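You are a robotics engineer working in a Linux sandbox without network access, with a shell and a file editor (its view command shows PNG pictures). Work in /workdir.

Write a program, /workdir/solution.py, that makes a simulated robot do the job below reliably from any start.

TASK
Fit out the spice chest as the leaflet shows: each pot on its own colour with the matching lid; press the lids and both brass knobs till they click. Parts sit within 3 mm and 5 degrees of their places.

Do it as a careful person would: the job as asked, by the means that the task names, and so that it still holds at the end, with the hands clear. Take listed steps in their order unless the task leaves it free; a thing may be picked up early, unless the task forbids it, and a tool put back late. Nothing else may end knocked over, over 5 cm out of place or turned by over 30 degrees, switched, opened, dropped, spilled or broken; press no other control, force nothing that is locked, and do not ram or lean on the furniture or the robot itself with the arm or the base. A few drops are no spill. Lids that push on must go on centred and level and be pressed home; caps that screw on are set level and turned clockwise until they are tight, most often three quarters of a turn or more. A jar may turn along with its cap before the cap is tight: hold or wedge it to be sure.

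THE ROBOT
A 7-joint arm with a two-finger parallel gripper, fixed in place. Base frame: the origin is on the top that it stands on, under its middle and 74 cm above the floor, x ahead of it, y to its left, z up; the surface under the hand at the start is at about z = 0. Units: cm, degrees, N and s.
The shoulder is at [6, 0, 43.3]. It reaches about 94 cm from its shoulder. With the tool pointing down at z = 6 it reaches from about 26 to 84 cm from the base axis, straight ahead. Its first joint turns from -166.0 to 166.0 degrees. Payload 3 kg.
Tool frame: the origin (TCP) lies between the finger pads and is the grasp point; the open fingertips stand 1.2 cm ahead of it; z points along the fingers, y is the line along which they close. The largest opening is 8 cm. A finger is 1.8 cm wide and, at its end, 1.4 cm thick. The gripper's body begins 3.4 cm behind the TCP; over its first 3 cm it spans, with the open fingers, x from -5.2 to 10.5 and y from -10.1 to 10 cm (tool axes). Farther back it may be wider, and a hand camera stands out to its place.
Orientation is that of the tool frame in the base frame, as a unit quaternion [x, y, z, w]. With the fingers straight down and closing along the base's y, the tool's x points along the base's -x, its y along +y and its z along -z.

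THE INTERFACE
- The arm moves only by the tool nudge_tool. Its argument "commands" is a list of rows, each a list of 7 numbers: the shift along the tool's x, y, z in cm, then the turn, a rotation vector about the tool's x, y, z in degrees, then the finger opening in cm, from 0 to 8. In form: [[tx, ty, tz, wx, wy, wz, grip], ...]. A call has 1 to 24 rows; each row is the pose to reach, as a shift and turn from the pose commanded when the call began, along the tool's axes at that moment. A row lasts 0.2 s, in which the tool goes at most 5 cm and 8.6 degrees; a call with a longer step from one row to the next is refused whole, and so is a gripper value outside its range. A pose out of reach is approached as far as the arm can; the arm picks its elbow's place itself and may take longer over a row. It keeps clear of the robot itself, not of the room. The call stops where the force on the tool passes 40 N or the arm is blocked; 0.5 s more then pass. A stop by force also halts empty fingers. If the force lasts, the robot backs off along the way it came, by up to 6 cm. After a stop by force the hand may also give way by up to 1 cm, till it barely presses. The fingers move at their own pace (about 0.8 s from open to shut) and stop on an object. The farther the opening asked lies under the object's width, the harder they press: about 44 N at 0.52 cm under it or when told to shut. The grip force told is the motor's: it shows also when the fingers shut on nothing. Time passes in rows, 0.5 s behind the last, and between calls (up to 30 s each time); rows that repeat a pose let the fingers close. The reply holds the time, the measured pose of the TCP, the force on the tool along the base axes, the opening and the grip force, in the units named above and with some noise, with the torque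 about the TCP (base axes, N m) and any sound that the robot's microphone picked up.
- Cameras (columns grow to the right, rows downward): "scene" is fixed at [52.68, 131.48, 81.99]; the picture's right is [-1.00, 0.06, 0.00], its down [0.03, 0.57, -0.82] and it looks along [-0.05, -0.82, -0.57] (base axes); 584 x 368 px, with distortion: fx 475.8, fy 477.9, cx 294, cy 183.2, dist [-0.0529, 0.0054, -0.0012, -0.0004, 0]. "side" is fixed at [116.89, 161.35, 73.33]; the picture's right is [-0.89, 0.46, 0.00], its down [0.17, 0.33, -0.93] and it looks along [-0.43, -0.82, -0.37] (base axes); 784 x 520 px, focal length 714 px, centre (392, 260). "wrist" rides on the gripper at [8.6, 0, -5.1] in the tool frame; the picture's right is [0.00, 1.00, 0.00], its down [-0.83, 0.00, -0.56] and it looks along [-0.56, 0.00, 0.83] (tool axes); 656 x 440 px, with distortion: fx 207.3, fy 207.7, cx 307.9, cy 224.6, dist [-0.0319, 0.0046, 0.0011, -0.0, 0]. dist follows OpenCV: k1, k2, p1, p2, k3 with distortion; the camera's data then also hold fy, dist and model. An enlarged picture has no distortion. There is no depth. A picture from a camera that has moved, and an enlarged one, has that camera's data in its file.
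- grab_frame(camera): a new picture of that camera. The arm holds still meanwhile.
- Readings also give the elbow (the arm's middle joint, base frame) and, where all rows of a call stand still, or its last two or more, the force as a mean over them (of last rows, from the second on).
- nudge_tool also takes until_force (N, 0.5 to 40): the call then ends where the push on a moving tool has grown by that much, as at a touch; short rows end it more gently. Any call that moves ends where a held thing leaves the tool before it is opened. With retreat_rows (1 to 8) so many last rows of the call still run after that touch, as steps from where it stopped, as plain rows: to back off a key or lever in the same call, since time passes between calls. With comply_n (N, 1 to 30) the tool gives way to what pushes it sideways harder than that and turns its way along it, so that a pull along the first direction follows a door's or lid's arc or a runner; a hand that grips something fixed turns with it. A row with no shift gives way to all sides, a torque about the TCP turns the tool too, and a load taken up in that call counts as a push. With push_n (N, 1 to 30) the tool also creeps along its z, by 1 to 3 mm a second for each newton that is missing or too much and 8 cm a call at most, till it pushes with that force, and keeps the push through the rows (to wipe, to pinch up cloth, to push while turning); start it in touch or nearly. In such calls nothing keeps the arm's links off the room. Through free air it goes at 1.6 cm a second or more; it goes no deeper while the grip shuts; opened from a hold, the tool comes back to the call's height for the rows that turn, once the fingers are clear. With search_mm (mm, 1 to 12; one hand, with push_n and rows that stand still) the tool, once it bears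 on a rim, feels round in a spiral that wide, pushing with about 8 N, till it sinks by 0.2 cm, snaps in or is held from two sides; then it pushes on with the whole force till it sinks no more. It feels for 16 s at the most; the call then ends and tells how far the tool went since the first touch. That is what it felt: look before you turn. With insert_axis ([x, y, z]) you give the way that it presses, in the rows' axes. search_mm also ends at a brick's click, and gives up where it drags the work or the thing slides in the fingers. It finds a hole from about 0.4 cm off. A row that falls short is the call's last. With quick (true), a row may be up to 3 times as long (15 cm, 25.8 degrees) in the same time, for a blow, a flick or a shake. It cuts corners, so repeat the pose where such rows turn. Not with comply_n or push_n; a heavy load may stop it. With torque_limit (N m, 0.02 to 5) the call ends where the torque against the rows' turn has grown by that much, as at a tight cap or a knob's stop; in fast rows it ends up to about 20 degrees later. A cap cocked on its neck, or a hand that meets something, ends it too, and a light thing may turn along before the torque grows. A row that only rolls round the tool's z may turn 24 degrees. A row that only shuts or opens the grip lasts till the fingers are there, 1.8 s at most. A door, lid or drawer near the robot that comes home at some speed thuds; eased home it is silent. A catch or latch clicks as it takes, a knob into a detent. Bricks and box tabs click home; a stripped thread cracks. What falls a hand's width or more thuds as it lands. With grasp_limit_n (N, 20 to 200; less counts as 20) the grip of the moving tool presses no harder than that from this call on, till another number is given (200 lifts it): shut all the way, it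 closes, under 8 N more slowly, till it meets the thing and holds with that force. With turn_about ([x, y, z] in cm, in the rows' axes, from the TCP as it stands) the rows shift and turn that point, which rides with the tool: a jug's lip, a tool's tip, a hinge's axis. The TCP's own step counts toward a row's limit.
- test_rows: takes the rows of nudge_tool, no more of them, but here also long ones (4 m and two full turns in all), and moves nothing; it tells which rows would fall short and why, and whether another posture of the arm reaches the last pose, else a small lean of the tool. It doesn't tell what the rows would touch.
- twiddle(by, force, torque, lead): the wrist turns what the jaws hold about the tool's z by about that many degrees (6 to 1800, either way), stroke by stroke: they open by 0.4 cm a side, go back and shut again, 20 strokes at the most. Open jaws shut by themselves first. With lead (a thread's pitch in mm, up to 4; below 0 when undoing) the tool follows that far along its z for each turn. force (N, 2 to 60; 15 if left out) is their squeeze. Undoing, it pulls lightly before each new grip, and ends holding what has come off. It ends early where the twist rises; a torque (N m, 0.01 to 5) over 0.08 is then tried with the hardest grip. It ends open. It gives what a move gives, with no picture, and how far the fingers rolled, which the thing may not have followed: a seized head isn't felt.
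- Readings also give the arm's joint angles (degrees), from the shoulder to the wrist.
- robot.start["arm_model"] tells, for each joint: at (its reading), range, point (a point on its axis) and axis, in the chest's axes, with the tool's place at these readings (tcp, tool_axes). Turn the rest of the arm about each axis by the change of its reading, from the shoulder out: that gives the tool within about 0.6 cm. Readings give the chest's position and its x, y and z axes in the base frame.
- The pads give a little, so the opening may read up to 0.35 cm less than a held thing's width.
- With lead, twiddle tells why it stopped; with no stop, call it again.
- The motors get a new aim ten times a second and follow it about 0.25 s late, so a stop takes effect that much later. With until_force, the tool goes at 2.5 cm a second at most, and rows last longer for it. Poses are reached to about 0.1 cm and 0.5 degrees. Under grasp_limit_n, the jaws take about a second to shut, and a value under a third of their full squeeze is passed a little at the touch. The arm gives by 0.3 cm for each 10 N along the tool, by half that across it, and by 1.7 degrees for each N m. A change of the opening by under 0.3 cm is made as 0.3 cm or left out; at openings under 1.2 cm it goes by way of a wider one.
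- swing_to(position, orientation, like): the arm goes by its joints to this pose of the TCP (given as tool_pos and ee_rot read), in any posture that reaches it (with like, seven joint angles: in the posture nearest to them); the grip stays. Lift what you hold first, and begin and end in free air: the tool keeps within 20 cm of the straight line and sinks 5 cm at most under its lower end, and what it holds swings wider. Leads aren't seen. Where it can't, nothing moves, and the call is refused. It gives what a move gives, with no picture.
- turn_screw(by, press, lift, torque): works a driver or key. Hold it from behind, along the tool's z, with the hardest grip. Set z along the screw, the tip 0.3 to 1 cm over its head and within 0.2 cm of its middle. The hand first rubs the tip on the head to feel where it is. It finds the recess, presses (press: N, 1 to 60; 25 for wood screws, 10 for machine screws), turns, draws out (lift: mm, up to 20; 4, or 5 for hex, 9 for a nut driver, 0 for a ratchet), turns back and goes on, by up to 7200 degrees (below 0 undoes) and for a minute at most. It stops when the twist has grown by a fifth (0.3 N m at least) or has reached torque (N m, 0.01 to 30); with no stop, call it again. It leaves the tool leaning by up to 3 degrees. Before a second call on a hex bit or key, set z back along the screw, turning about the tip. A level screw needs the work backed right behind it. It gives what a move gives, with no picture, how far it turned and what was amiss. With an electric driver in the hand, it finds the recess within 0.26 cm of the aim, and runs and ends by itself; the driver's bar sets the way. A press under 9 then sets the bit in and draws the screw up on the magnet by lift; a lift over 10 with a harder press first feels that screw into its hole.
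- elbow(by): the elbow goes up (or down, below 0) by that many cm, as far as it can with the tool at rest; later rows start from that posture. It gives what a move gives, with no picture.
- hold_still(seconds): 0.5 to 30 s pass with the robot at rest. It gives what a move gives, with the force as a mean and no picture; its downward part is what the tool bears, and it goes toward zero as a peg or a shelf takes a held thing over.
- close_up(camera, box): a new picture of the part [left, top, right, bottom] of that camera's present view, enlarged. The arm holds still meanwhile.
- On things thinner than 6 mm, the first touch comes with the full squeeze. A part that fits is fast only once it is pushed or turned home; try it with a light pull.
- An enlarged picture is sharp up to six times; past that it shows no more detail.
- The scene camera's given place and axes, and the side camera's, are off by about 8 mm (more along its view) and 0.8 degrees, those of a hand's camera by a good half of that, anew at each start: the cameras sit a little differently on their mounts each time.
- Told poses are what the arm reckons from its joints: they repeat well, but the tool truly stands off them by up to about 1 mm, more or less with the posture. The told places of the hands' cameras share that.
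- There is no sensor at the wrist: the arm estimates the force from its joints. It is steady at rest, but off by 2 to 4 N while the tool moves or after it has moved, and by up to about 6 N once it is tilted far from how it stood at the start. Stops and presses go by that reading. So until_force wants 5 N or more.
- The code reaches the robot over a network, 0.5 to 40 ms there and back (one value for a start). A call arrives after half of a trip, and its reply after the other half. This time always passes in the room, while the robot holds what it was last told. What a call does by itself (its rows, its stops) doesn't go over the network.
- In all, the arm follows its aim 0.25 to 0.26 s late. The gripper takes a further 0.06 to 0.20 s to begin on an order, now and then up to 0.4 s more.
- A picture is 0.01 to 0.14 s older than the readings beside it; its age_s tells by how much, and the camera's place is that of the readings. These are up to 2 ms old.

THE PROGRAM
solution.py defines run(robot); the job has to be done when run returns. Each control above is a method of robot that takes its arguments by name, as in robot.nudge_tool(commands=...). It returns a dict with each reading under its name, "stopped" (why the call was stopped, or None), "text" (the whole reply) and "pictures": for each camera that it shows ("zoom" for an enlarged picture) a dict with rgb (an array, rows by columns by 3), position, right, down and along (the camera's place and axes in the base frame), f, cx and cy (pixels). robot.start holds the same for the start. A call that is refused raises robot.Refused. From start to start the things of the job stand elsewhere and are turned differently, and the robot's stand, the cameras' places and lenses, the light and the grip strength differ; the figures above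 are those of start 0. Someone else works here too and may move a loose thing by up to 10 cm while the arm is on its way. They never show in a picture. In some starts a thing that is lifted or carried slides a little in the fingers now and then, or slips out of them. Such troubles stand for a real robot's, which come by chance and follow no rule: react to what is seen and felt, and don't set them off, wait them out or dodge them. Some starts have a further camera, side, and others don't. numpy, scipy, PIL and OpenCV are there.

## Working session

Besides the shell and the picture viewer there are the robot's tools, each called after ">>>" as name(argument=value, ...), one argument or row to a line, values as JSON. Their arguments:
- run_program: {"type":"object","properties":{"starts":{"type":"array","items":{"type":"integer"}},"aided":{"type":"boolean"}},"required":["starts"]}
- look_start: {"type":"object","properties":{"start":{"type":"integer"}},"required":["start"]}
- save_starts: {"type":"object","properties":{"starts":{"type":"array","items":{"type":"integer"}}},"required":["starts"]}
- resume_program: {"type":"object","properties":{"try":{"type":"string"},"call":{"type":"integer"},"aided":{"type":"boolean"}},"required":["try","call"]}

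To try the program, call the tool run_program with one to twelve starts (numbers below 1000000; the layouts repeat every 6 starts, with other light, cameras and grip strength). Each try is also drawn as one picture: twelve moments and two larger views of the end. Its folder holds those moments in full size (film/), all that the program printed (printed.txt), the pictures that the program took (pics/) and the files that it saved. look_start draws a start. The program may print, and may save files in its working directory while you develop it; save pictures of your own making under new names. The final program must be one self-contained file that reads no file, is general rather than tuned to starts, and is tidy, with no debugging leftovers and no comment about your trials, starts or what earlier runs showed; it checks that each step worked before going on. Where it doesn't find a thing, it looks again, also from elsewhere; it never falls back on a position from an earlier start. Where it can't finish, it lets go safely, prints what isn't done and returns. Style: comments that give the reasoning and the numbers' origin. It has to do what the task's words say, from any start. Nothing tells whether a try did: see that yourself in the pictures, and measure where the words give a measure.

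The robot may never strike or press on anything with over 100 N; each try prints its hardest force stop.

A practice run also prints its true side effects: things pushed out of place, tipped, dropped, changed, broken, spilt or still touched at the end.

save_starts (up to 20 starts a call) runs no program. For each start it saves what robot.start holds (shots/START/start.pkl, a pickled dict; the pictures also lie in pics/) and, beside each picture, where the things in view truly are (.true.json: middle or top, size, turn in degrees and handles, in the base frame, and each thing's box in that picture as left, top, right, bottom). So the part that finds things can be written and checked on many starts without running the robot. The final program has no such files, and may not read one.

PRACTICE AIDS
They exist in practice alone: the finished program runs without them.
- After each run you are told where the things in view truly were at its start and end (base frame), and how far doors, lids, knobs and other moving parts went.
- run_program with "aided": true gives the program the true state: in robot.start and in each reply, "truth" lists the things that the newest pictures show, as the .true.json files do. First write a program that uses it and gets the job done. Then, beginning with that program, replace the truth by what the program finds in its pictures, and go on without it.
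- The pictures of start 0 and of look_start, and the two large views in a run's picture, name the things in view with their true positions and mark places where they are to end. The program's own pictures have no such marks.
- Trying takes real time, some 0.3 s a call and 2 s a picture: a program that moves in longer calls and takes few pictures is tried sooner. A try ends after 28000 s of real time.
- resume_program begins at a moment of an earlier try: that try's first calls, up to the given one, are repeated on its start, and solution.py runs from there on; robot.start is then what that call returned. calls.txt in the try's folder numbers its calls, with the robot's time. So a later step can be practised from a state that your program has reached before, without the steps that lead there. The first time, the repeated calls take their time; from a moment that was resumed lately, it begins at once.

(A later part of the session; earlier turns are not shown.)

```bash
cd /workdir && cat src/e_job.py
```

```text
# ---------------------------------------------------------------------------------- handling

class Handling(NamedTuple):
    """How a kind of part is taken and put in."""
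    opening: float      # of the fingers round it
    tips: float         # the fingertips' height over the part's foot
    ledges: tuple       # the heights over its seat at which it can catch on something
    tight: float        # the height over its seat below which it has to be pushed
    slack: float        # how exactly it has to be lined up
    leans: tuple        # the hand's leans that may be used


LEANS = (0, -3, -10, 10, -20, 20, -28, 28, 35, 42, 48, 54)
HANDLING = {
    LONG: Handling(2.0, 1.8, (2.2,), 0.45, 0.04, (0,)),
    SHORT: Handling(2.0, 1.8, (3.2, 2.2, 1.6), 0.45, 0.04, (0,)),
    POT: Handling(6.0, 3.6, (3.2,), 0.45, 0.07, LEANS),
    LID: Handling(3.0, 1.05, (0.6,), 0.45, 0.05, LEANS),
    COVER: Handling(3.8, 5.7, (4.3, 1.8), 0.45, 0.08, (0, 10, -10)),
    KNOB: Handling(3.2, 0.75, (PIN_HEIGHT,), 0.9, 0.05, LEANS),
}

# Where a fallen part can be pinched: the pads' x and z on it, their line's turn about x, its width there.
PINCHES = {POT: [(0, z, 0, 4.8) for z in (0.5, 1.8, 3.2, 4.5)], LID: [(0, 0.75, 0, 4.9), (0, 1.9, 0, 1.6)],
           KNOB: [(0, 1.2, 0, 1.8)], COVER: [(0, 6.6, 0, 2.2)],
           LONG: [(1.5 * x, *across) for x in range(-6, 7)
                  for across in ((2.3, 0, 0.5), (1.6, 90, 3.2), (1.6, 60, 3.1), (1.6, 120, 3.1))]}
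PINCHES[SHORT] = [pinch for pinch in PINCHES[LONG] if abs(pinch[0]) < SHORT.radius]
# How a part may be let go on its way back to upright: pitch, roll and a cost for what is then left to do.
# From the small angles it tips upright by itself. A divider that lies flat has to be stood on end first.
RESTS = {POT: [(0, 0, 0), (15, 0, 3), (25, 0, 8), (90, 0, 40), (115, 0, 45)],
         LID: [(0, 0, 0), (20, 0, 1), (40, 0, 2), (55, 0, 4), (66, 0, 10), (146, 0, 80)],
         LONG: [(0, 0, 0), (90, 0, 40), (-90, 0, 40), (0, 90, 80), (0, -90, 80)], COVER: [(0, 0, 0)]}
RESTS[SHORT], RESTS[KNOB] = RESTS[LONG], RESTS[POT]

NUDGES = [(0, 0), (2, 0), (-2, 0), (0, 2), (0, -2), (3, 3), (-3, -3), (3, -3), (-3, 3), (6, 0), (-6, 0)]
AWKWARD = 8.0           # a saving in cost that is worth setting a thing down and taking it anew
TOUCH = 9.0             # the force reading is off by up to 6 N
STAND_OFF = 7.0         # from this far back the hand camera has the grasp point in mid picture
BACK = frame((0, 0, -STAND_OFF))


class Plan(NamedTuple):
    """A way of carrying a thing."""
    cost: float = np.inf
    grasp: np.ndarray = None        # the tool's pose on the thing
    hold: np.ndarray = None         # the thing's pose in the tool once the fingers have closed
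    opening: float = 0.0
    watched: bool = True            # whether the camera can tell how it sits in the fingers
    seat: np.ndarray = None


def cheapest(plans):
    return min(plans, key=lambda plan: plan.cost, default=Plan())


def turns(shape, step=15):
    """The turns after which a shape looks the same."""
    return [upright(0, 0, 0, turn) for turn in range(0, 360, shape.period or step)]


def off_table(tool, opening):
    """The tool's pose, raised as far as needed to keep the fingertips just off the table."""
    tips = apply(tool, [(0.9 * x, (opening / 2 + 1.4) * y, 1.2) for x in SIDES for y in SIDES])
    return raised(tool, max(0, 0.16 - tips[:, 2].min()))


def is_handy(tool):
    """Whether the hand leans by 72 degrees at most, and by 45 at most where it rolls or dips the camera's side."""
    return tool[2, 2] < -0.3 and tool[2, 0] > -0.71 and abs(tool[2, 1]) < 0.71


class Planner:
    """Chooses how to take a thing and how to turn it, so that the hand has room at both ends of the way."""

    def __init__(self, scene):
        self.scene, self.arm = scene, scene.arm
        self.failed = []                      # tool poses at which the hand couldn't get round a thing

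    def crowding(self, thing, tool, opening):
        """How hemmed in the hand is by other things; infinite where it is too near one. The table is known best."""
        skin = hand_shape(round(opening, 1)).skin
        points, margins = apply(tool, skin), np.where(skin[:, 2] > -3.3, 0.15, 0.45)      # the fingers', the body's
        gaps = np.array([2 * points[:, 2]] + [other.distance(points) for other in self.scene.known(thing, *thing.riders)
                                              if apart(other.pose, tool) < other.shape.radius + 16])
        return ((margins / gaps).max(axis=1) ** 2).sum() if gaps.min() > 0.15 else np.inf

    def effort(self, thing, tool, opening):
        """The cost of working on a thing with the hand there, and of drawing back from it."""
        crowding = self.crowding(thing, tool, opening)
        if np.isinf(crowding) or np.isinf(self.crowding(thing, tool @ BACK, opening)):
            return np.inf
        failures = sum(norm((tool @ BACK - other @ BACK)[:, 3]) < 0.3 for other in self.failed)
        eye = (tool @ self.scene.camera.mount)[:3, 3]
        blind = any(other.shape.hides(other.pose, [tool[:3, 3]], eye, 0) for other in self.scene.known(thing)
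                    if apart(other.pose, tool) < other.shape.radius + 9)
        return 4 * crowding + 10 * (blind + failures) + max(self.arm.strain(tool), self.arm.strain(tool @ BACK))

    def aimed(self, thing, plan, seats):
        """The plan, ending at the best of these seats."""
        costs = [self.effort(thing, off_table(seat @ inverse(plan.hold), plan.opening), plan.opening) for seat in seats]
        return cheapest(plan._replace(cost=plan.cost + cost, seat=seat) for cost, seat in zip(costs, seats))

    def grasps(self, thing, lean, cost):
        """The ways of taking an upright thing with that lean."""
        how = HANDLING[thing.shape]
        sin, cos = np.sin(np.radians(lean)), np.cos(np.radians(lean))
        # The pads' middle (0.3 past the TCP) lies on the part's axis, their lowest corner at `tips`.
        tool, rolls = hand_pose((0.3 * sin, 0, how.tips + 1.2 * cos + 0.9 * abs(sin)), 0, lean), (0,)
        if thing.shape in DIVIDERS:
            # With its end just past the camera, a divider shows exactly where that end is. Next
            # to the leaflet the hand rolls away, and the divider leans over in its rack.
            tool[0, 3] = self.scene.camera.mount[0, 3] + 0.5 - thing.shape.radius
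            rolls = (0, -4, 4, -7, 7, -10, 10)
        for turn in turns(thing.shape):
            for roll in rolls:
                grasp = frame(turn=(roll, 0, 0)) @ turn @ tool
                effort = self.effort(thing, thing.pose @ grasp, how.opening)
                yield Plan(cost + abs(roll) / 4 + effort, grasp, inverse(turn @ tool), how.opening)

    def carry(self, thing, seat):
        """The best plan that brings an upright thing to a seat."""
        plan, seats = Plan(), [seat @ turn for turn in turns(thing.shape)]
        for lean in HANDLING[thing.shape].leans:
            cost = max(lean / 12, -lean / 5)               # leaning back, the camera sees things too flatly
            taking = cheapest(self.grasps(thing, lean, cost) if cost + 0.5 < plan.cost else ())
            if taking.cost < plan.cost:
                plan = cheapest([plan, self.aimed(thing, taking, seats)])
        return plan

    def stop_over(self, thing, seat):
        """A free spot on which to take a thing anew, if no grasp suits both its place and its seat."""
        direct = self.carry(thing, seat).cost
        for spot in self.scene.free_spots(thing) if direct > AWKWARD else ():
            legs = self.carry(thing, spot), self.carry(Thing(thing.shape, spot), seat)
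            if max(leg.cost for leg in legs) + AWKWARD < direct and self.scene.has_room(thing, spot, 2):
                return spot
        return None

    def pinches(self, thing):
        """The ways of taking a thing that lies any way up."""
        for x, z, roll, width in PINCHES[thing.shape]:
            pads, opening = frame((x, 0, z), (roll, 0, 0)), width + 1.3
            for turn in turns(thing.shape, 30):
                for angle in range(0, 360, 6):
                    tool = off_table(thing.pose @ pads @ turn @ frame(turn=(0, angle, 0)) @ frame(-0.3 * UP), opening)
                    if is_handy(tool) and thing.distance(apply(tool, hand_shape(round(opening, 1)).skin)).min() > 0.25:
                        # Held off its middle, a thing may turn in the fingers; a rolled hand is awkward.
                        cost = np.hypot(x / 2, z - thing.shape.height / 2) + 10 * abs(tool[2, 1])
                        yield Plan(cost, inverse(thing.pose) @ tool, inverse(tool) @ thing.pose, opening, False)

    def parkings(self, thing, rest):
        """Seats on the bare table for a thing that is tipped as at this pose."""
        shape = thing.shape
        rest = frame((*-shape.middle(rest)[:2], -shape.lowest(rest))) @ rest
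        seats = [spot @ upright(0, 0, 0, yaw) @ rest for spot in self.scene.free_spots(thing) for yaw in range(0, 360, 30)]
        seats = [seat for seat in seats if self.scene.has_room(thing, seat, 2)]
        # What is left lying will be taken anew from the side of its top, so the hand needs room there.
        return [seat for seat in seats if tilt_of(rest) > 80
                and self.effort(thing, hand_pose(shape.middle(seat) + 1.5 * UP, heading(seat[:, 2]), 52), 6) < AWKWARD] or seats

    def turn_up(self, thing):
        """The best plan that turns a fallen thing upright, or as far that way as the hand can lean."""
        takings, plan = sorted(self.pinches(thing), key=lambda taking: taking.cost), Plan()
        for pitch, roll, left in RESTS[thing.shape]:
            rest = thing.shape.lying(pitch, roll)
            seats = self.parkings(thing, rest) if left < plan.cost else ()
            for taking in takings:
                cost = left + taking.cost
                if cost + 1 < plan.cost and is_handy(rest @ taking.grasp):
                    cost += self.effort(thing, thing.pose @ taking.grasp, taking.opening)
                    if cost + 1 < plan.cost:
                        plan = cheapest([plan, self.aimed(thing, taking._replace(cost=cost), seats)])
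        return plan


class Hand:
    """Takes things, carries them and puts them down, watching what it holds."""

    def __init__(self, scene, planner):
        self.scene, self.planner, self.arm = scene, planner, scene.arm
        self.load = self.plan = None
        self.hold = self.firm = None          # the load's pose in the tool: as last seen, and since it last slid

    def holds(self):
        return self.load is not None and self.arm.opening > 0.25      # half the thinnest part

    def travel(self, goal):
        """Swings the hand to a pose by the lowest way that passes well clear of everything."""
        arm, carried = self.arm, []
        if self.load:
            self.load.shift_to(arm.pose @ self.hold)
            carried = [self.load, *self.load.riders]
        things = self.scene.known(*carried)
        skin = np.vstack([arm.hand.shape.skin[::3], *(apply(inverse(arm.pose), thing.skin[::2]) for thing in carried)])

        def gaps(joints):
            points = apply(arm.forward(joints)[0], skin)
            lowest = points[:, 2].min()
            return np.array([lowest] + [thing.distance(points).min() if top + 3 > lowest else 3
                                        for thing, top in zip(things, tops)])

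        def over(pose, level):
            """A posture above a pose; near the stand it lies farther out, where the arm is folded less tightly."""
            pose = raised(pose, max(0, level - pose[2, 3]))
            outward = toward(heading(pose[:3, 3] - arm.shoulder))
            postures = (arm.posture(frame(out * outward) @ pose) for out in range(0, 20, 3))
            return next((joints for joints in postures if joints is not None and joints[3] < 158), None)

        last, tops = arm.posture(goal), [thing.skin[:, 2].max() for thing in things]
        if last is None:
            raise Trouble("it is out of reach")
        # Where the way begins or ends close to something, it only must not come much closer.
        margins = np.minimum(2.0, 0.7 * np.minimum(gaps(arm.joints), gaps(last)) - 0.1)
        for level in (0, *range(10, 40, 3)):
            way = [arm.joints, *(over(pose, level) for pose in (arm.pose, goal) if pose[2, 3] < level), last]
            if all(joints is not None for joints in way) and all(
                    (gaps(joints) > margins).all() for leg in zip(way, way[1:]) for joints in np.linspace(*leg, 25)):
                log('   way', level)
                if all(arm.swing(arm.forward(joints)[0], joints) for joints in way[1:-1]) and arm.swing(goal, last):
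                    return
                raise Trouble("the arm was stopped on its way")
        raise Trouble("there is no clear way")

    def close_in(self, thing, goal):
        """Goes from the stand-off to the grasp. Comes back if it is stopped, or the thing isn't between the fingers."""
        arm, thought = self.arm, thing.pose
        if arm.can_reach(goal):
            arm.move(goal @ frame((0, 0, -3.5)), goal, pace=0.5, until_force=12)
            if is_near(arm.pose, goal) and self.scene.locate(thing, NEARLY_STANDING) and is_near(thought, thing.pose):
                return True
            arm.move(goal @ BACK)
        self.planner.failed.append(goal)
        return False

    def reach_for(self, thing, make_plan):
        """Brings the open fingers round a thing, and returns the plan by which it did."""
        scene, tilt = self.scene, tilt_of(thing.pose)
        for _ in range(4):
            plan = make_plan()
            if np.isinf(plan.cost):
                raise Trouble("there is no room for the hand")
            log('PLAN', thing.name, P(thing.pose), '%.1f' % plan.cost, P(plan.seat), P(plan.seat @ inverse(plan.hold)), P(thing.pose @ plan.grasp))
            self.arm.set_grip(plan.opening)
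            self.travel(thing.pose @ plan.grasp @ BACK)
            # Someone may have moved it, or its neighbours, since it was last seen.
            thought = thing.pose
            scene.review(scene.camera.look())
            if not scene.missing() and not scene.locate(thing):
                scene.lose(thing)
            if scene.missing() or abs(tilt_of(thing.pose) - tilt) > 8:
                raise Trouble("things aren't as they were last seen")
            if is_near(thought, thing.pose) and self.close_in(thing, off_table(thing.pose @ plan.grasp, plan.opening)):
                return plan
        raise Trouble("the fingers can't get round it")

    def take(self, thing, make_plan):
        arm = self.arm
        self.plan = self.reach_for(thing, make_plan)
        self.load, self.hold, self.firm = thing, self.plan.hold, self.plan.hold
        self.scene.lift(thing)
        arm.set_grip(0)
        self.see_hold()
        if thing.shape in DIVIDERS:            # still standing, it shows what later looks are compared with
            self.firm = self.hold
        # Low things may stand under the stand's plate, so they leave the way the hand came.
        arm.move(arm.aim @ BACK if thing.middle[2] < 1.4 else raised(arm.aim, STAND_OFF), pace=1.5)
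        self.check_hold()

    def see_hold(self):
        """Looks how the load sits in the fingers, and tells whether it has slid."""
        thing, tool, camera = self.load, self.arm.pose, self.scene.camera
        if not self.holds():
            raise Trouble("it slipped out of the fingers")
        thing.shift_to(tool @ self.firm)
        if not self.plan.watched:
            return False
        if thing.shape in DIVIDERS:
            pose, slid = fit_held_divider(camera.look, thing.shape, thing.pose, camera.eye)
        else:
            pose, slid = fit_held(camera.look(thing.skin), thing.shape, thing.pose, self.scene.before(thing))
            self.firm = inverse(tool) @ pose if slid else self.firm
        thing.shift_to(pose)
        self.hold = inverse(tool) @ pose
        log('HOLD', offset(np.eye(4), self.hold @ inverse(self.plan.hold)), P(pose))
        return slid

    def check_hold(self):
        """Makes sure that the load can still be put in. How a divider has slid can't be told exactly."""
        thing, plan = self.load, self.plan
        if self.see_hold() and (thing.shape in DIVIDERS
                                or np.isinf(self.planner.effort(thing, plan.seat @ inverse(self.hold), plan.opening))):
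            raise Trouble("it has slid in the fingers")

    def bring_over(self, anchor):
        """Carries the load to above its seat, and looks where the base is, and the pot or pin if one takes it."""
        scene = self.scene
        over = raised(self.plan.seat, HANDLING[self.load.shape].ledges[0]) @ inverse(self.hold)
        self.travel(over @ BACK)
        self.check_hold()
        if not scene.locate(scene.base, NEARLY_LEVEL):
            raise Trouble("the base isn't where it was")
        if anchor in scene.pins:
            scene.locate(anchor)               # brass on brass may not show; then it goes by the base
        elif anchor:
            scene.confirm(anchor)
        self.arm.move(raised(over, self.arm.aim[2, 3] - over[2, 3]))

    def line_up(self, seat, height):
        """Brings the load, as it is seen in the fingers, upright to that height over its seat."""
        thing = self.load
        seat = nearest(thing.shape, seat, thing.pose)
        foot = thing.shape.skin[thing.shape.skin[:, 2] < 0.1]
        for _ in range(4):
            self.arm.settle(raised(seat, height) @ inverse(self.hold))
            self.check_hold()
            miss = norm((apply(seat, foot) - apply(thing.pose, foot))[:, :2], axis=1).max()
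            log('MISS %.3f' % miss, offset(thing.pose, seat))
            if miss < HANDLING[thing.shape].slack and tilt_of(thing.pose) < 1.5:
                break

    def height_over(self, seat):
        """How far the load's highest-standing part still is from its seat."""
        return (self.load.skin[:, 2] - self.load.shape.skin[:, 2]).max() - seat[2, 3]

    def feel_down(self, depth):
        """Goes down by that much, or till it touches."""
        arm, goal = self.arm, raised(self.arm.aim, -depth)
        # A stop takes 0.3 s and a touch grows by 10 N a millimetre, so the last stretch goes slowly.
        if depth < 0.9 or arm.move(raised(goal, 0.7), pace=0.2, until_force=TOUCH):
            arm.move(goal, pace=0.07, until_force=TOUCH)

    def lower(self, seat, height):
        """Lowers the load to that height over the seat, and returns the height at which it stops."""
        self.feel_down(self.load.pose[2, 3] - seat[2, 3] - height)
        self.see_hold()
        log('LEDGE', '%.1f %.2f' % (height, self.height_over(seat) - height))
        return self.height_over(seat)

    def sink(self, seat):
        """Lowers the load past each ledge. Where it catches, it is lifted and offered again a little aside."""
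        how = HANDLING[self.load.shape]
        ahead, self.arm.clicked = how.ledges, False
        for x, y in NUDGES:
            self.line_up(seat @ upright(x * how.slack, y * how.slack), ahead[0] + 0.3)
            passed = all(self.lower(seat, ledge - 0.4) < ledge - 0.15 for ledge in ahead)
            if self.arm.clicked or passed and self.lower(seat, -0.2) < how.tight:
                return
            ahead = [ledge for ledge in how.ledges if ledge < self.height_over(seat) + 0.3] or how.ledges[-1:]
            self.arm.move(raised(self.arm.aim, ahead[0] + 0.7 - self.height_over(seat)), pace=0.5)
        raise Trouble("it won't go in")

    def press_on(self, seat):
        """Sets the load on and pushes it down, harder each time. Tells whether it clicked; a push fit takes up to 25 N."""
        arm = self.arm
        for _ in range(3):
            self.sink(seat)
            for force in (16, 28, 36):
                if not arm.clicked:
                    # The arm gives by 0.3 cm for each 10 N, and eases off by itself after a stop.
                    arm.move(raised(arm.aim, -0.5 - 0.03 * force), pace=0.07, until_force=force)
            if arm.clicked:
                break
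        return arm.clicked

    def let_go(self):
        arm = self.arm
        if self.holds():
            if arm.force[2] > TOUCH:           # else the hand would spring down as the fingers open
                arm.move(raised(arm.aim, arm.force[2] / 150), pace=0.05)
            arm.set_grip(self.plan.opening)
        self.load = None
        arm.move(arm.aim @ BACK)

    def set_down(self):
        """Sets the load on the table at the plan's seat, by touch, so it doesn't matter how it hangs."""
        thing, plan = self.load, self.plan
        self.travel(raised(off_table(plan.seat @ inverse(plan.hold), plan.opening), STAND_OFF))
        self.feel_down(STAND_OFF + 0.2)
        if not self.holds():
            raise Trouble("it slipped out of the fingers")
        self.let_go()
        thing.shift_to(plan.seat)
        thing.fallen = True
        if not self.scene.locate(thing):
            self.scene.lose(thing)

    def free(self):
        """After a trouble: rises, and sets down what it still holds."""
        arm, thing = self.arm, self.load
        if thing:
            thing.shift_to(arm.pose @ self.hold)
            arm.move(raised(arm.aim, STAND_OFF * (arm.pose[2, 3] < 20)), pace=1.0)
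            if self.holds():
                plan = self.planner.aimed(thing, self.plan._replace(cost=0), self.planner.parkings(thing, self.plan.seat))
                if np.isinf(plan.cost):
                    raise Trouble("there is nowhere to set it down")
                self.plan = plan
                self.set_down()
            else:
                self.load, thing.fallen = None, True
                self.scene.lose(thing)
```

```bash
cd /workdir && cat src/f_job.py; cat dev/wrap.py
```

```text
# --------------------------------------------------------------------------------------- job

class Job:
    """Works through the leaflet, always at the first step that isn't done."""

    def __init__(self, robot):
        self.troubles = (Trouble, robot.Refused)
        self.scene = Scene(Arm(robot))
        self.planner = Planner(self.scene)
        self.hand = Hand(self.scene, self.planner)
        scene = self.scene
        self.order = [*scene.dividers, *scene.pots.values(), *scene.lids.values(), scene.cover, *scene.knobs]
        self.homes = {}                       # each part's pose on the base
        # What each lid and knob has yet to be pressed onto.
        self.unpressed = dict(zip([*scene.lids.values(), *scene.knobs], [*scene.pots.values(), *scene.pins]))
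        self.silent = []                      # those that were pressed, but gave no click
        self.seatings = Counter()
        self.shaken = False                   # whether there was a trouble since the chest was last looked over

    def prepare(self):
        scene = self.scene
        scene.calibrate()
        homes = [upright(0, 0, FLOOR)] + [upright(side * PITCH / 2, 0, FLOOR, 90) for side in SIDES]
        homes += [upright(*scene.spots[colour], z) for z in (FLOOR, FLOOR + POT_HEIGHT - PLUG) for colour in COLOURS]
        homes += [upright(0, 0, WALL_TOP)] + [upright(side * PIN_X, 0, WALL_TOP + TAB) for side in SIDES]
        self.homes = dict(zip(self.order, homes))
        log('CAL', offset(np.eye(4), scene.camera.error), P(scene.base.pose))

    def seat(self, thing):
        """Where a part goes; a lid or knob follows its pot or pin."""
        seat = self.scene.base.pose @ self.homes[thing]
        if thing in self.unpressed:
            seat[:2, 3] = self.unpressed[thing].pose[:2, 3]
        return seat

    def is_in(self, thing):
        return thing in self.scene.fitted and thing not in self.unpressed

    def is_off(self, thing, allowed):
        """Whether a pot, open or under its lid, stands off its spot. Slots and pins leave the other parts no such play."""
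        return thing.shape in (POT, LID) and apart(thing.pose, self.seat(thing)) > allowed

    def next_part(self):
        """Of the 3 mm allowed, 0.8 are kept for the camera's error. A pot is centred anew three times at most."""
        return next((thing for thing in self.order
                     if not self.is_in(thing) or self.is_off(thing, 0.22) and self.seatings[thing] < 4), None)

    def put_in(self, thing):
        hand, scene, anchor = self.hand, self.scene, self.unpressed.get(thing)
        hand.take(thing, lambda: self.planner.carry(thing, self.seat(thing)))
        hand.bring_over(anchor)
        seat = self.seat(thing)
        if not anchor:
            hand.sink(seat)
        elif not hand.press_on(seat):
            log('NOTE no click')
            self.silent.append(thing)
        hand.let_go()
        thing.shift_to(seat)
        scene.confirm(thing)
        scene.fitted.append(thing)
        self.seatings[thing] += 1
        self.unpressed.pop(thing, None)
        log('SEATED', thing.name, offset(self.seat(thing), thing.pose))
        if anchor in self.order:               # from now on a pot goes with its lid
            self.order.remove(anchor)
            thing.riders = [anchor]

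    def advance(self, thing):
        """Brings a part one step nearer to its place."""
        hand, planner = self.hand, self.planner
        self.scene.survey()
        if tilt_of(thing.pose) > 4:
            hand.take(thing, lambda: planner.turn_up(thing))
            hand.set_down()
        elif thing not in self.scene.fitted and (spot := planner.stop_over(thing, self.seat(thing))) is not None:
            hand.take(thing, lambda: planner.carry(thing, spot))
            hand.set_down()
        else:
            self.put_in(thing)
            if self.next_part() is self.scene.cover:       # a last look at what the cover will shut in
                self.scene.inspect()

    def work(self):
        """Goes on till all is done, or one part has taken a dozen goes."""
        goes = Counter()
        while (thing := self.next_part()) and goes[thing] < 12:
            try:
                if self.shaken and self.homes:
                    self.hand.free()
                    self.scene.inspect()
                    self.shaken = False
                    continue
                if not self.homes:
                    self.prepare()
                self.advance(thing)
            except self.troubles as trouble:
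                log('TROUBLE', thing.name, trouble, P(self.hand.arm.pose), self.hand.arm.opening)
                print(f"{thing.name}: {trouble}")
                self.shaken = True
            goes[thing] += 1

    def leave(self):
        """Lowers whatever is still held onto what is under it, and takes the hand away."""
        hand, arm = self.hand, self.hand.arm
        if hand.holds():
            hand.feel_down(arm.pose[2, 3])
            hand.let_go()
        arm.move(raised(arm.aim, max(0, 22 - arm.pose[2, 3])))

    def report(self):
        undone = [thing.name for thing in self.order if not self.is_in(thing) or self.is_off(thing, 0.3)]
        undone += [f"{thing.name} (no click)" for thing in self.silent]
        print("Not done: " + ", ".join(undone) if undone else "The spice chest is fitted out.")


def run(robot):
    job = Job(robot)
    try:
        job.work()
    except Missing as missing:
        print(missing)
    job.leave()
    job.report()

# ======== dev wrapper
import pickle, time, traceback, os
np.set_printoptions(precision=2, suppress=True, linewidth=220)
def log(*a):
    with open('log.txt','a') as f: print(*a,file=f)
def P(p):
    if p is None: return 'None'
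    if p[2,2]<0: return '(%.2f %.2f %.2f y%.1f l%.1f)'%(*p[:3,3],wrap(yaw_of(p)),np.degrees(np.arcsin(np.clip(p[2,0],-1,1))))
    return '(%.2f %.2f %.2f y%.2f t%.1f)'%(*p[:3,3],wrap(yaw_of(p)),tilt_of(p))
def _nm(s): return next((k for k,v in globals().items() if v is s),'?')
_V=[]; _F=[]
_vi=View.__init__
def _vinit(self,picture,camera,hand):
    _vi(self,picture,camera,hand); self.n=len(_V)
    _V.append(dict({k:v for k,v in picture.items() if k!='rgb'},png=cv2.imencode('.png',picture['rgb'])[1],camera=camera,tool=hand.pose,opening=_R.op))
View.__init__=_vinit
def _wrapfit(_fit):
  def fit(view,shape,pose,*a,**k):
    r=_fit(view,shape,pose,*a,**k)
    who=[f.name for f in traceback.extract_stack(limit=4)][:-1]; who=[w for w in who if w[0]!='<'][-1]
    if who=='best': who=[f.name for f in traceback.extract_stack(limit=6)[:-1] if f.name[0]!='<'][-2]
    if who=='best_fit' or who=='fit_held' and _fit.__name__=='fit' or who=='fit_fallen' and _fit.__name__!='fit' and a[0]!=STANDING: return r
    kk=dict(zip(('give','reach','others','pivot'),a),**k); kk['others']=[(_nm(o.shape),o.pose) for o in kk.get('others',())]
    _F.append((view.n,_nm(shape),pose,kk,tuple(r),who))
    if not(who in('fit_held','fit_held_divider','search_fallen','fit_fallen') or who in('search','sight_base') and (view.dist.any() or who=='sight_base') or who=='review' and (r[1]>.45 or r[2]<.8)): log('   fit v%d'%view.n,who,_nm(shape),P(r[0]),'s%.2f v%.2f'%r[1:],'d',offset(pose,r[0]))
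    return r
  return fit
fit=_wrapfit(fit); best_fit=_wrapfit(best_fit)
class _Rob:
    def __init__(s,r): s.r=r; s.start=r.start; s.Refused=r.Refused; s.op=8; s.n=0
    def __getattr__(s,name):
        def f(**k):
            s.n+=1
            try: r=getattr(s.r,name)(**k)
            except s.Refused as e: log('  #%d REFUSED'%s.n,name,e); raise
            if 'tool_pos' in r and name not in('grab_frame','close_up'):
                s.op=r['opening']; p=frame(r['tool_pos'],Rotation.from_quat(r['ee_rot']).as_rotvec(degrees=True))
                ex={a:b for a,b in r.items() if not a.startswith(('joints allow','mean ','stop')) and a not in('stopped','text','time_s','tool_pos','ee_rot','force','moment','opening','gripper_force','joint angles','elbow','chest position','chest axes','pictures','truth')}
                log('  #%d'%s.n,name[:5],len(k.get('commands',())),{a:b for a,b in k.items() if a not in('commands','position','orientation','like')} or '',P(p),'F',r['force'],'M',r['moment'],'op',r['opening'],r['gripper_force'],'t',r['time_s'],np.round(r['joint angles']).astype(int) if name=='swing_to' else '',(r['stopped'] or '').replace('stopped in ','').replace('the force on the tool changed by as much','touch')[:44],ex or '')
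                with open('texts.txt','a') as g: print('#%d'%s.n,r['text'],file=g)
            elif name=='test_rows': log('  #%d test'%s.n,r['text'][:150])
            return r
        return f
_run=run
def run(robot):
    global _R
    _R=_Rob(robot); t=time.time()
    try: _run(_R)
    except Exception: log(traceback.format_exc()); print(traceback.format_exc().splitlines()[-1])
    log('real %.0f cpu %.0f views %d'%(time.time()-t,time.process_time(),len(_V)))
    for i in range(0,len(_V),20): pickle.dump(_V[i:i+20],open('views%03d.pkl'%i,'wb'))
    pickle.dump(_F,open('fits.pkl','wb'))
_print=print; _seen=set()
def print(*a,**k):
    if k or a not in _seen: _print(*a,**k)
    if not k: _seen.add(a)
```

```bash
cd /workdir && cat src/b_vision.py
```

```text
# ------------------------------------------------------------------------------------ vision

class Lens:
    """The projection of a picture, with the camera's pose (axes: right, down, along)."""

    def __init__(self, picture, camera):
        self.camera = camera
        self.size = np.array(picture["rgb"].shape[1::-1])
        self.focal = np.array([picture["f"], picture.get("fy", picture["f"])])
        self.centre = np.array([picture["cx"], picture["cy"]]) - 0.5
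        self.dist = np.array(picture.get("dist", np.zeros(5)), float)

    @property
    def eye(self):
        return self.camera[:3, 3]

    def project(self, points):
        local = apply(inverse(self.camera), points)
        depth = np.maximum(local[..., 2], 0.4 * norm(local[..., :2], axis=-1) + 1e-6)
        x, y = local[..., 0] / depth, local[..., 1] / depth
        k1, k2, p1, p2, k3 = self.dist
        r = x * x + y * y
        gain = 1 + r * (k1 + r * (k2 + r * k3))
        bent = [x * gain + 2 * p1 * x * y + p2 * (r + 2 * x * x), y * gain + p1 * (r + 2 * y * y) + 2 * p2 * x * y]
        return np.stack(bent, -1) * self.focal + self.centre


class View(Lens):
    """One picture of the hand camera; `hand` is the hand as it stood in it."""

    def __init__(self, picture, camera, hand):
        super().__init__(picture, camera)
        self.picture, self.hand = picture, hand
        self.rgb = picture["rgb"].astype(np.float32)
        # Taken against the brightness round it, an edge is as strong in the shade as in the light.
        smooth = cv2.GaussianBlur(self.rgb, (0, 0), 0.7) + 25
        self.tones = np.log(smooth)
        self.slopes = [slope / cv2.GaussianBlur(smooth, (0, 0), 7) for slope in slopes(smooth)]
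        # Most of a picture is plain, so its median slope is the camera's grain.
        self.grain = 0.006 + 1.5 * np.median(norm(self.slopes[0][::4, ::4], axis=2))
        self.heeded = np.pad(np.ones(self.size[::-1] - 8, np.uint8), 4)

    def heeds(self, pixels):
        columns, rows = np.moveaxis(np.clip(np.rint(pixels), 0, self.size - 1).astype(int), -1, 0)
        return self.heeded[rows, columns] > 0

    def ignore(self, things):
        """From now on passes over whatever lies within 3.5 mm of these things' outlines."""
        points = np.vstack([thing.shape.outline(thing.pose, self.eye) for thing in things])[:, :3]
        points = points[self.shows(points, things)]
        for pixel, radius in zip(self.project(points), 0.35 * self.focal[0] / norm(points - self.eye, axis=1)):
            cv2.circle(self.heeded, np.rint(pixel).astype(int).tolist(), round(radius), 0, -1)
        return self

    def shows(self, points, others=()):
        """Which points lie in the picture, hidden neither by the hand nor by the other things."""
        shown = self.heeds(self.project(points)) & ~self.hand.shape.hides(self.hand.pose, points, self.eye, 0.05)
        for other in others:
            shown &= ~other.shape.hides(other.pose, points, self.eye, -0.02)
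        return shown

    def colours(self, points):
        return sample(self.rgb, self.project(points)[None])[0]

    def normals(self, edges):
        """Where edges lie in the picture, and the unit vectors across them."""
        pixels = self.project(edges[..., :3])
        along = self.project(edges[..., :3] + 0.01 * edges[..., 3:]) - pixels
        return pixels, along[..., ::-1] * (1, -1) / (norm(along, axis=-1, keepdims=True) + 1e-12)

    def crossings(self, pixels, normals, width):
        """The picture's edges up to `width` pixels along each normal: distances and weights (0 to 1)."""
        steps = np.arange(-np.ceil(width) - 1, np.ceil(width) + 1.1, 0.5)
        places = pixels[:, None] + normals[:, None] * steps[:, None]
        sideways = (normals[:, ::-1] * (1, -1))[:, None]
        dx, dy = (sum(sample(slope, places + k * sideways, cv2.INTER_CUBIC) for k in (-1.2, 0, 1.2)) / 3
                  for slope in self.slopes)
        nx, ny = normals[:, :1, None], normals[:, 1:, None]
        across, along = norm(dx * nx + dy * ny, axis=2), norm(dx * ny - dy * nx, axis=2)[:, 1:-1]
        before, here, after = across[:, :-2], across[:, 1:-1], across[:, 2:]
        peak = (here > before) & (here >= after)
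        vertex = 0.25 * (before - after) / np.minimum(before - 2 * here + after, -1e-9)
        return steps[1:-1] + peak * vertex, peak * here ** 2 / (here ** 2 + 4 * along ** 2 + self.grain ** 2)


def slopes(image):
    return [cv2.Sobel(image, cv2.CV_32F, dx, 1 - dx) / 8 for dx in (1, 0)]


def sample(image, pixels, method=cv2.INTER_LINEAR):
    return cv2.remap(image, pixels.astype(np.float32), None, method, borderMode=cv2.BORDER_REPLICATE)


# How far a fit may shift and turn a thing along and about x, y and z (standard deviations).
STANDING = (3, 3, 0.001, 0.001, 0.001, 10)
NEARLY_STANDING = (1, 1, 0.1, 0.3, 0.3, 3)
NEARLY_LEVEL = (1, 1, 0.03, 0.001, 0.001, 3)
FREE = (1, 1, 0.5, 5, 5, 5)
TUMBLED = (1, 1, 1.5, 20, 20, 20)

# Shares of an outline that meet edges: a true fit has 0.6 to 0.9, a chance one under 0.45.
FAINT, PLAIN, SURE = 0.45, 0.53, 0.72
HIDDEN = 0.25           # with less of its outline in view, a picture tells nothing of a thing


class Fit(NamedTuple):
    pose: np.ndarray
    score: float        # the share of the outline in view that met an edge
    shown: float        # the share of the outline that was in view


def best(fits):
    return max(fits, key=lambda found: found.score, default=Fit(None, 0.0, 0.0))


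def discounted(found):
    """Where a shape may lie any way up, even half of its outline can meet edges by chance."""
    return found._replace(score=found.score * min(1, found.shown / 0.7) ** 0.7)


def fit(view, shape, pose, give=STANDING, reach=0.5, others=(), pivot=None):
    """Draws a shape's outline onto the picture's edges, from up to `reach` cm off.

    `give` holds for the axes of `pivot`, else for level ones at the shape's key outline.
    """
    pivot = upright(*apply(pose, shape.key * UP), yaw_of(pose)) if pivot is None else pivot
    local, change, stiffness = inverse(pivot) @ pose, np.zeros(6), np.diag(1 / np.square(give))
    for width in (reach, reach / 3):
        edges = shape.outline(pose, view.eye)
        shown = view.shows(edges[:, :3], others)
        if shown.sum() < 12:
            return Fit(pose, 0.0, 0.0)
        edges = edges[shown]
        points = edges[:, :3]
        pixels, normals = view.normals(edges)
        rates = np.stack([((view.project(points + 0.01 * axis) - pixels) * normals).sum(axis=1) / 0.01
                          for axis in pivot[:3, :3].T], axis=1)
        scale = np.median(norm(rates, axis=1))
        rates = np.c_[rates, np.radians(np.cross(apply(inverse(pivot), points) - change[:3], rates))]
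        sharp = 0.6 + 0.015 * scale                    # the blur, and 0.15 mm of error in the sizes
        wide = max(width * scale, 3 * sharp)
        distances, weights = view.crossings(pixels, normals, wide)
        step = np.zeros(6)
        # Each point is drawn to all edges near it, ever more narrowly; points with none drop out.
        for spread in np.geomspace(wide / 2, sharp, 8).tolist() + [sharp] * 3:
            pull = weights * np.exp(-0.5 * ((distances - (rates @ step)[:, None]) / spread) ** 2)
            total = pull.sum(axis=1) + 1e-9
            weighted = rates.T * total / (total + 0.3) / (2 * spread) ** 2
            step = np.linalg.solve(weighted @ rates + stiffness,
                                   weighted @ ((pull * distances).sum(axis=1) / total) - stiffness @ change)
        change = change + step
        pose = pivot @ frame(change[:3], change[3:]) @ local
    # Points that fall together in the picture count as one, and a small part of an outline may meet edges by chance.
    crowd = np.maximum(1 - cdist(pixels, pixels) / (0.3 * scale), 0).sum(axis=1)
    return Fit(pose, np.average(pull.max(axis=1), weights=1 / crowd) * min(1, shown.mean() / 0.3), shown.mean())


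def best_fit(view, shape, pose, give=STANDING, reach=0.5, others=(), pivot=None):
    """The best of fits from all over the reach, since a shadow or a rim's second edge can trap a single one."""
    found, middle = fit(view, shape, pose, give, reach, others, pivot), 0
    for radius, step in ((reach, 0.3), (reach / 4, reach / 8)) if found.shown > HIDDEN else ():
        found = best([found] + [fit(view, shape, frame(middle + shift) @ pose, give, 0.7 * step, others, pivot)
                                for shift in around(radius, step)])
        middle = (found.pose - pose)[:3, 3] * (1, 1, 0)
    return found


def by_edges(view, outlines, middle, span):
    """Rows of (match, x, y, index): the shifts, up to `span`, at which one of the outlines meets edges.

    Picture and outlines are cast onto the level plane through `middle`. An outline in that plane
    holds wherever it is shifted, one with depth only nearby. Edge directions are compared as
    doubled angles, so it doesn't matter which side is the brighter.
    """
    def cast(points):
        return (view.eye - middle + (points - view.eye) * (view.eye[2] - middle[2]) / (view.eye[2] - points[:, 2:]))[:, :2]

    size = max(norm(cast(edges[:, :3]), axis=1).max() for edges in outlines)
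    cell = 0.3 if size > 12 else 0.2 if size > 2 else 0.1
    rim = int(size / cell) + 2
    plane = level_grid(middle, int(span / cell) + rim, cell)
    pixels = view.project(plane)
    tones = sample(view.tones, pixels)
    dx, dy = slopes(tones - cv2.GaussianBlur(tones, (0, 0), 2))            # without the soft shadows
    weight = view.heeds(pixels) / ((dx * dx + dy * dy).sum(axis=2) + np.float32(2 * view.grain) ** 2)
    fields = [cv2.GaussianBlur(part.sum(axis=2) * weight, (0, 0), 0.8) for part in (dx * dx - dy * dy, 2 * dx * dy)]
    found = []
    for index, edges in enumerate(outlines):
        points = cast(edges[:, :3])
        angles = 2 * np.radians(heading((cast(edges[:, :3] + 0.01 * edges[:, 3:]) - points).T) + 90)
        match = 0
        for field, values in zip(fields, (np.cos(angles), np.sin(angles))):
            kernel = np.zeros((2 * rim + 1, 2 * rim + 1), np.float32)
            np.add.at(kernel.T, tuple(np.rint(points.T / cell).astype(int) + rim), values)
            match = match + cv2.matchTemplate(field, kernel, cv2.TM_CCORR) / len(edges)
        rows, columns = np.nonzero((match == cv2.dilate(match, np.ones((7, 7)))) & (match > 0.12))
        found += [(match[r, c], *(plane[r + rim, c + rim] - middle)[:2], index) for r, c in zip(rows, columns)]
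    return sorted(found, reverse=True)


def by_patch(view, patch, poses, span, cell):
    """Rows of (contrast, x, y, index): the shifts of one of the poses at which a patch stands out from even surroundings."""
    mix, inside, outside = patch
    tone, centre = view.tones @ np.float32(mix), inside.mean(axis=0)
    places = level_grid(poses[0][:3, 3] + centre * UP, int(span / cell), cell)
    pixels = view.project(places)
    # Only places with the right tone are worth trying; OpenCV takes up to 32767 rows of them.
    places = places[view.heeds(pixels) & (sample(tone, pixels) > np.quantile(tone, 0.3) + 0.15)]
    places = places[::len(places) // 32000 + 1]
    found = []
    for index, pose in enumerate(poses if len(places) else ()):
        shifts = places - apply(pose, centre)
        inner, outer = (sample(tone, view.project(shifts[:, None] + apply(pose, points))) for points in (inside, outside))
        contrast = inner.mean(axis=1) - inner.std(axis=1) - outer.mean(axis=1) - outer.std(axis=1)
        found += [(contrast[i], *shifts[i, :2], index) for i in np.flatnonzero(contrast > 0.15)]
    return sorted(found, reverse=True)


def level_grid(middle, count, cell):
    axis = np.arange(-count, count + 1) * cell
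    return middle + np.stack(np.broadcast_arrays(axis, axis[:, None], 0), -1)


def guesses(view, shape, middle, span, foot, count, others=()):
    """The likeliest upright poses of a shape within `span` of `middle`."""
    turned = [upright(*middle[:2], foot, yaw) for yaw in np.arange(0, shape.period or 1, 5 if shape.patch else 2.5)]
    centre = apply(turned[0], shape.key * UP)
    if shape.patch:
        found = by_patch(view, shape.patch, turned, span, min(0.8, shape.radius / 4))
    else:
        key = shape.edges[np.abs(shape.edges[:, 2] - shape.key) < 0.01]
        found = by_edges(view, [moved(pose, key) for pose in turned], centre, span)
    if found and others and not shape.period:
        # A round outline is some known thing's if the sight line through it ends on that thing.
        sights = centre + np.array(found)[:, 1:] * (1, 1, 0) - view.eye
        ends = view.eye - sights * view.eye[2] / sights[:, 2:]
        taken = np.any([other.shape.hides(other.pose, ends, view.eye, 0) for other in others], axis=0)
        found = [row for row, is_taken in zip(found, taken) if not is_taken]
    poses = [upright(x, y) @ turned[index] for _, x, y, index in found[:15 * count]]
    if not shape.patch:
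        # The rest of the outline tells the thing from others that share some of its lines.
        poses.sort(key=lambda pose: -likeness(view, shape, pose))
    kept = []
    for pose in poses:
        if all(apart(pose, other) > 1.2 or abs(wrap(yaw_of(pose) - yaw_of(other), shape.period or 1)) > 8
               for other in kept):
            kept.append(pose)
        if len(kept) == count:
            break
    return kept


def fallen_guesses(view, shape, spots, span):
    """For each way that a shape can lie or lean, its likeliest poses within `span` of one of the spots."""
    step = 30 / np.hypot(shape.radius, shape.height / 2)                   # a turn that shifts its corners by 0.5 cm
    for lie in (shape.lying(*angles) for angles in LIES[shape][:3] + [(45, 0)] * (shape in (POT, LID))):
        poses = [upright(0, 0, 0, yaw) @ lie for yaw in np.arange(0, shape.period or (1 if abs(lie[2, 2]) > 0.99 else 360), step)]
        found = []
        for spot in spots:
            outlines = [shape.outline(frame(spot) @ pose, view.eye) for pose in poses]
            found += [(match, frame(spot + (x, y, 0)) @ poses[index])
                      for match, x, y, index in by_edges(view, outlines, spot + shape.middle(lie), span)[:10]]
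        yield from (pose for _, pose in sorted(found, key=lambda row: -row[0])[:10])


def fit_fallen(view, shape, pose, floor, others):
    """Two fits of a part that may lie any way up: a free one, and the nearest in which it rests on the floor."""
    pivot = upright(*shape.middle(pose))
    free = fit(view, shape, best_fit(view, shape, pose, TUMBLED, 0.6, others, pivot).pose, TUMBLED, 0.2, others, pivot)
    pose, middle = free.pose, shape.middle(free.pose)
    if not shape.period and 15 < tilt_of(pose) < 165:
        pose = pose @ upright(0, 0, 0, heading(-pose[2]))                  # spun till its y axis is level
    lie = max((shape.lying(*angles) for angles in LIES[shape]), key=lambda lie: lie[2, :3] @ pose[2, :3])
    # A picture tells distance poorly, so it is shifted along the sight line.
    goal = view.eye + (middle - view.eye) * (view.eye[2] - floor - shape.middle(lie)[2]) / (view.eye[2] - middle[2])
    turn = Rotation.align_vectors(UP, pose[:3, :3] @ lie[2, :3])[0].as_rotvec(degrees=True)
    return free._replace(pose=pose), best_fit(view, shape, frame(goal, turn) @ frame(-middle) @ pose, STANDING, 0.3, others)


def likeness(view, shape, pose):
    """A quick measure of how much of the outline has an edge within a few pixels."""
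    pixels, normals = view.normals(shape.outline(pose, view.eye)[::3])
    inside = view.heeds(pixels)
    return (view.crossings(pixels, normals, 2)[1].max(axis=1) ** 2 * inside).sum() / max(inside.sum(), 0.6 * len(inside))


def fit_held(view, shape, pose, others):
    """The pose of a part in the fingers, and whether it has slid or tipped from the given one."""
    tool = view.hand.pose
    pads = upright(*apply(tool, (0, 0, 0.5)), yaw_of(tool))
    firm = best_fit(view, shape, pose, (0.08, 0.1, 0.05, 0.3, 0.3, 1), 0.2, others, pads)
    give = (0.5, 0.2, 0.5, 2, 8, 3)
    fits = [fit(view, shape, pads @ frame((0, 0, -drop), (0, pitch, 0)) @ inverse(pads) @ pose, give, 0.3, others, pads)
            for drop in (-0.3, 0, 0.3, 0.6, 0.9) for pitch in (0, -5, 5, -11, 11, -18, 18, -26, 26)]
    fits.sort(key=lambda found: -found.score)
    loose = best(fit(view, shape, found.pose, give, 0.15, others, pads) for found in fits[:5])
    # Along the sight line a small part is seen poorly, so it has to fit clearly better to count as slid.
    slid = loose.score > max(firm.score + 0.08, PLAIN) and loose.shown > 0.3
    log('   firm %.2f %.2f loose %.2f %.2f' % (firm[1:] + loose[1:]), 'v%d' % view.n, 'SLID' * int(slid))
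    return (loose if slid else firm).pose, slid


def wood_end(view, pose, start, due):
    """Where the plain wood of a divider's top stops: at the first sharp edge from `start` on, else at `due`."""
    xs = np.linspace(start, due + 4 * np.sign(due), 3000)
    points = apply(pose, np.outer(xs, (1, 0, 0)) + DIVIDER_HEIGHT * UP)
    way = np.cumsum(norm(np.gradient(view.project(points), axis=0), axis=1) * view.shows(points))
    picks = np.searchsorted(way, np.arange(0.5, way[-1], 0.5))         # two to a pixel
    if len(picks) < 8:
        return due
    colours = np.mean([view.colours(points[picks] + y * pose[:3, 1]) for y in np.linspace(-0.15, 0.15, 21)], axis=0)
    # Taking off the slope at a coarser scale leaves out soft shadows.
    fine, coarse = (norm(np.gradient(cv2.GaussianBlur(np.log(colours[None] + 25), (0, 0), blur)[0], axis=0), axis=1)
                    for blur in (2, 12))
    slope = 2 * (fine - coarse)
    peaks = (slope >= np.roll(slope, 1)) & (slope > np.roll(slope, -1)) & (slope > 0.03)
    return xs[picks[peaks.argmax()]] if peaks.any() else due


def fit_held_divider(look, shape, pose, eye):
    """The pose of a divider in the fingers, and whether it has slid or tipped from the given one.

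    The camera is just over its near end and sees only its top; each end gets a picture of its own.
    The top's width roughly tells the near end's height. The sight line to the far end (or notch)
    is flat: if that seems farther off than it can be, it stands higher.
    """
    sign = np.sign(apply(inverse(pose), eye)[0])
    near, far = sign * np.array([9.85, -3.0] if shape is LONG else [6.6, -6.6])
    top = upright(0, 0, DIVIDER_HEIGHT)
    near_view, far_view = (look(apply(pose @ top, [(x - 1, 0, 0), (x + 1, 0, 0)])) for x in (near - 0.5 * sign, far))
    near_part, far_part = upright(near - sign, 0), upright(far + sign, 0)

    seen = best(fit(near_view, STRETCH, pose @ near_part @ upright(0, y), (0.001, 0.2, 1, 0.001, 0.001, 0.001), 0.15)
                for y in (0, -0.15, 0.15, -0.3, 0.3))
    _, aside, higher = offset(pose @ near_part, seen.pose)[:3]
    _, eye_y, eye_z = apply(inverse(pose @ top), eye)
    pose = pose @ upright(0, eye_y + (aside - eye_y) * eye_z / (eye_z - higher))
    pose = pose @ upright(wood_end(near_view, pose, near - 1.5 * sign, near) - near, 0)
    end = pose @ upright(near, 0)
    pose = best(fit(far_view, STRETCH, end @ upright(0, 0, 0, yaw) @ upright(-near, 0) @ far_part, (0.001,) * 5 + (1,), 0.2,
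                    pivot=end) for yaw in (0, -0.7, 0.7, -1.4, 1.4)).pose @ inverse(far_part)

    (eye_x, _, eye_z), (pads_x, _, pads_z) = apply(inverse(pose @ top), [eye, apply(far_view.hand.pose, (-1.5, 0, -0.2))])
    seeming = wood_end(far_view, pose, eye_x + (pads_x - eye_x) * eye_z / (eye_z - pads_z), far)
    rise = eye_z * (seeming - far) / (seeming - eye_x)
    log('   near %.2f far %.2f score %.2f' % (higher, rise, seen.score), 'v%d' % near_view.n)
    # The near end's height is unsure by 5 mm, the far end's by 1 mm.
    return raised(pose, np.clip(rise, -0.5, 0.5)), abs(higher) > 0.9 or abs(rise) > 0.15
```

```bash
cd /workdir && cat dev/x21.py; cat dev/p2.py; cat dev/ed.py; ls; ls tries 2>/dev/null | tail -20
```

```text
KINDS='divider divider pot lid knob pot lid'.split()
def _run(robot):
    job=Job(robot); S,H,A=job.scene,job.hand,job.scene.arm
    rng=np.random.default_rng(int(time.time()*1000)%100000)
    job.prepare(); S.survey(); used=[]
    for kind in KINDS:
        c=[t for t in job.order if kind in t.name and t not in used]; th=c[rng.integers(len(c))]; used.append(th)
        try:
            H.take(th,lambda:job.planner.carry(th,S.free_spots(th)[0]))
            for _ in range(200):
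                g=frame(A.aim[:3,3]+(0 if kind=='divider' else 4)*UP+(0 if kind=='divider' else 4)*toward(heading(S.base.middle-A.aim[:3,3])),rng.uniform(*((0,35) if kind=='divider' else (50,85)))*toward(rng.uniform(0,360)))@frame(-A.aim[:3,3])@A.aim
                if job.planner.crowding(th,g,5)<.3 and A.strain(g)<3: A.move(g); break
            A.set_grip(H.plan.opening+.5); log('DROP',th.name,P(A.pose@H.hold)); A.set_grip(0)
        except job.troubles as e: log('XTROUBLE',th.name,e)
        shaken=True; res='FAIL'
        for go in range(9):
            try:
                if shaken: H.free(); shaken=False
                S.survey()
                if tilt_of(th.pose)<4: res='OK'; break
                job.advance(th)
            except job.troubles as e: log('TROUBLE',th.name,e); shaken=True
            except Missing as e: res='MISSING'; break
        log('RESULT',th.name,res,go,P(th.pose),'#%d'%robot.n)
        if H.holds(): job.leave()
        for t in S.missing(): 
            S.things.remove(t)
            for k in (S.pots,S.lids):
                for c in [c for c in k if k[c] is t]: del k[c]
    job.leave()
import lib
from lib import *
def setup(s):
    class Rb: start=pickle.load(open(f'../shots/{s}/start.pkl','rb')); Refused=KeyError
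    job=Job(Rb); S=job.scene
    T={(t['name'],str(t['centre'])):t for c in glob.glob(f'../shots/{s}/pics/*.true.json') for t in json.load(open(c))['things']}.values()
    sh=iter(S.dividers[1:])
    for t in T:
        n=t['name']; yaw=[v for k,v in t.items() if 'yaw' in k or 'turn' in k][0]
        th=S.base if 'base' in n else S.cover if 'cover' in n else S.dividers[0] if 'long' in n else next(sh) if 'short' in n else (S.lids if 'lid' in n else S.pots)[n.split()[0]]
        th.pose=upright(*t['centre'][:2],.5*('divider' in n),yaw); S.ground.append(th.pose[:3,3]*(1,1,0))
    S.lift(S.dividers[0])
    return job,S
if __name__=='__main__':
  job,S=setup(4)
  for th,lies in ((S.dividers[0],[(0,90),(0,60),(0,180)]),(S.dividers[1],[(0,90),(0,-90)]),(S.pots['red'],[(90,0),(180,0)]),(S.lids['red'],[(180,0),(146,0)]),(S.knobs[0],[(90,0),(180,0)])):
    old=th.pose
    for a in lies:
        th.pose=upright(56,-8,0,np.random.uniform(0,360))@th.shape.lying(*a); out=[]
        for k in range(4):
            t=time.time(); p=job.planner.turn_up(th)
            if p.seat is None: out.append('NONE'); break
            out.append('c%.1f l%.0f>l%.0f t%.0f x%.1f %.0fs'%(p.cost,*(np.degrees(np.arcsin(q[2,0])) for q in (th.pose@p.grasp,p.seat@p.grasp)),tilt_of(p.seat),p.seat[2,0],time.time()-t)); th.pose=p.seat
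            if tilt_of(p.seat)<70: break
        print(th.name,a,out)
    th.pose=old
def sub(p,*pairs):
    p='/workdir/'+p
    s=open(p).read()
    for a,b in zip(pairs[::2],pairs[1::2]):
        assert s.count(a)==1,(p,a,s.count(a)); s=s.replace(a,b)
    open(p,'w').write(s)
def between(p,a,b,new):
    p='/workdir/'+p
    s=open(p).read(); i=s.index(a); j=s.index(b,i+1) if b else len(s)
    open(p,'w').write(s[:i]+new+s[j:])
__pycache__
build.sh
dev
lg
mont.py
pics
runs
sh
shots
sm
solution.py
src
src_v17
start0
tr.py
```

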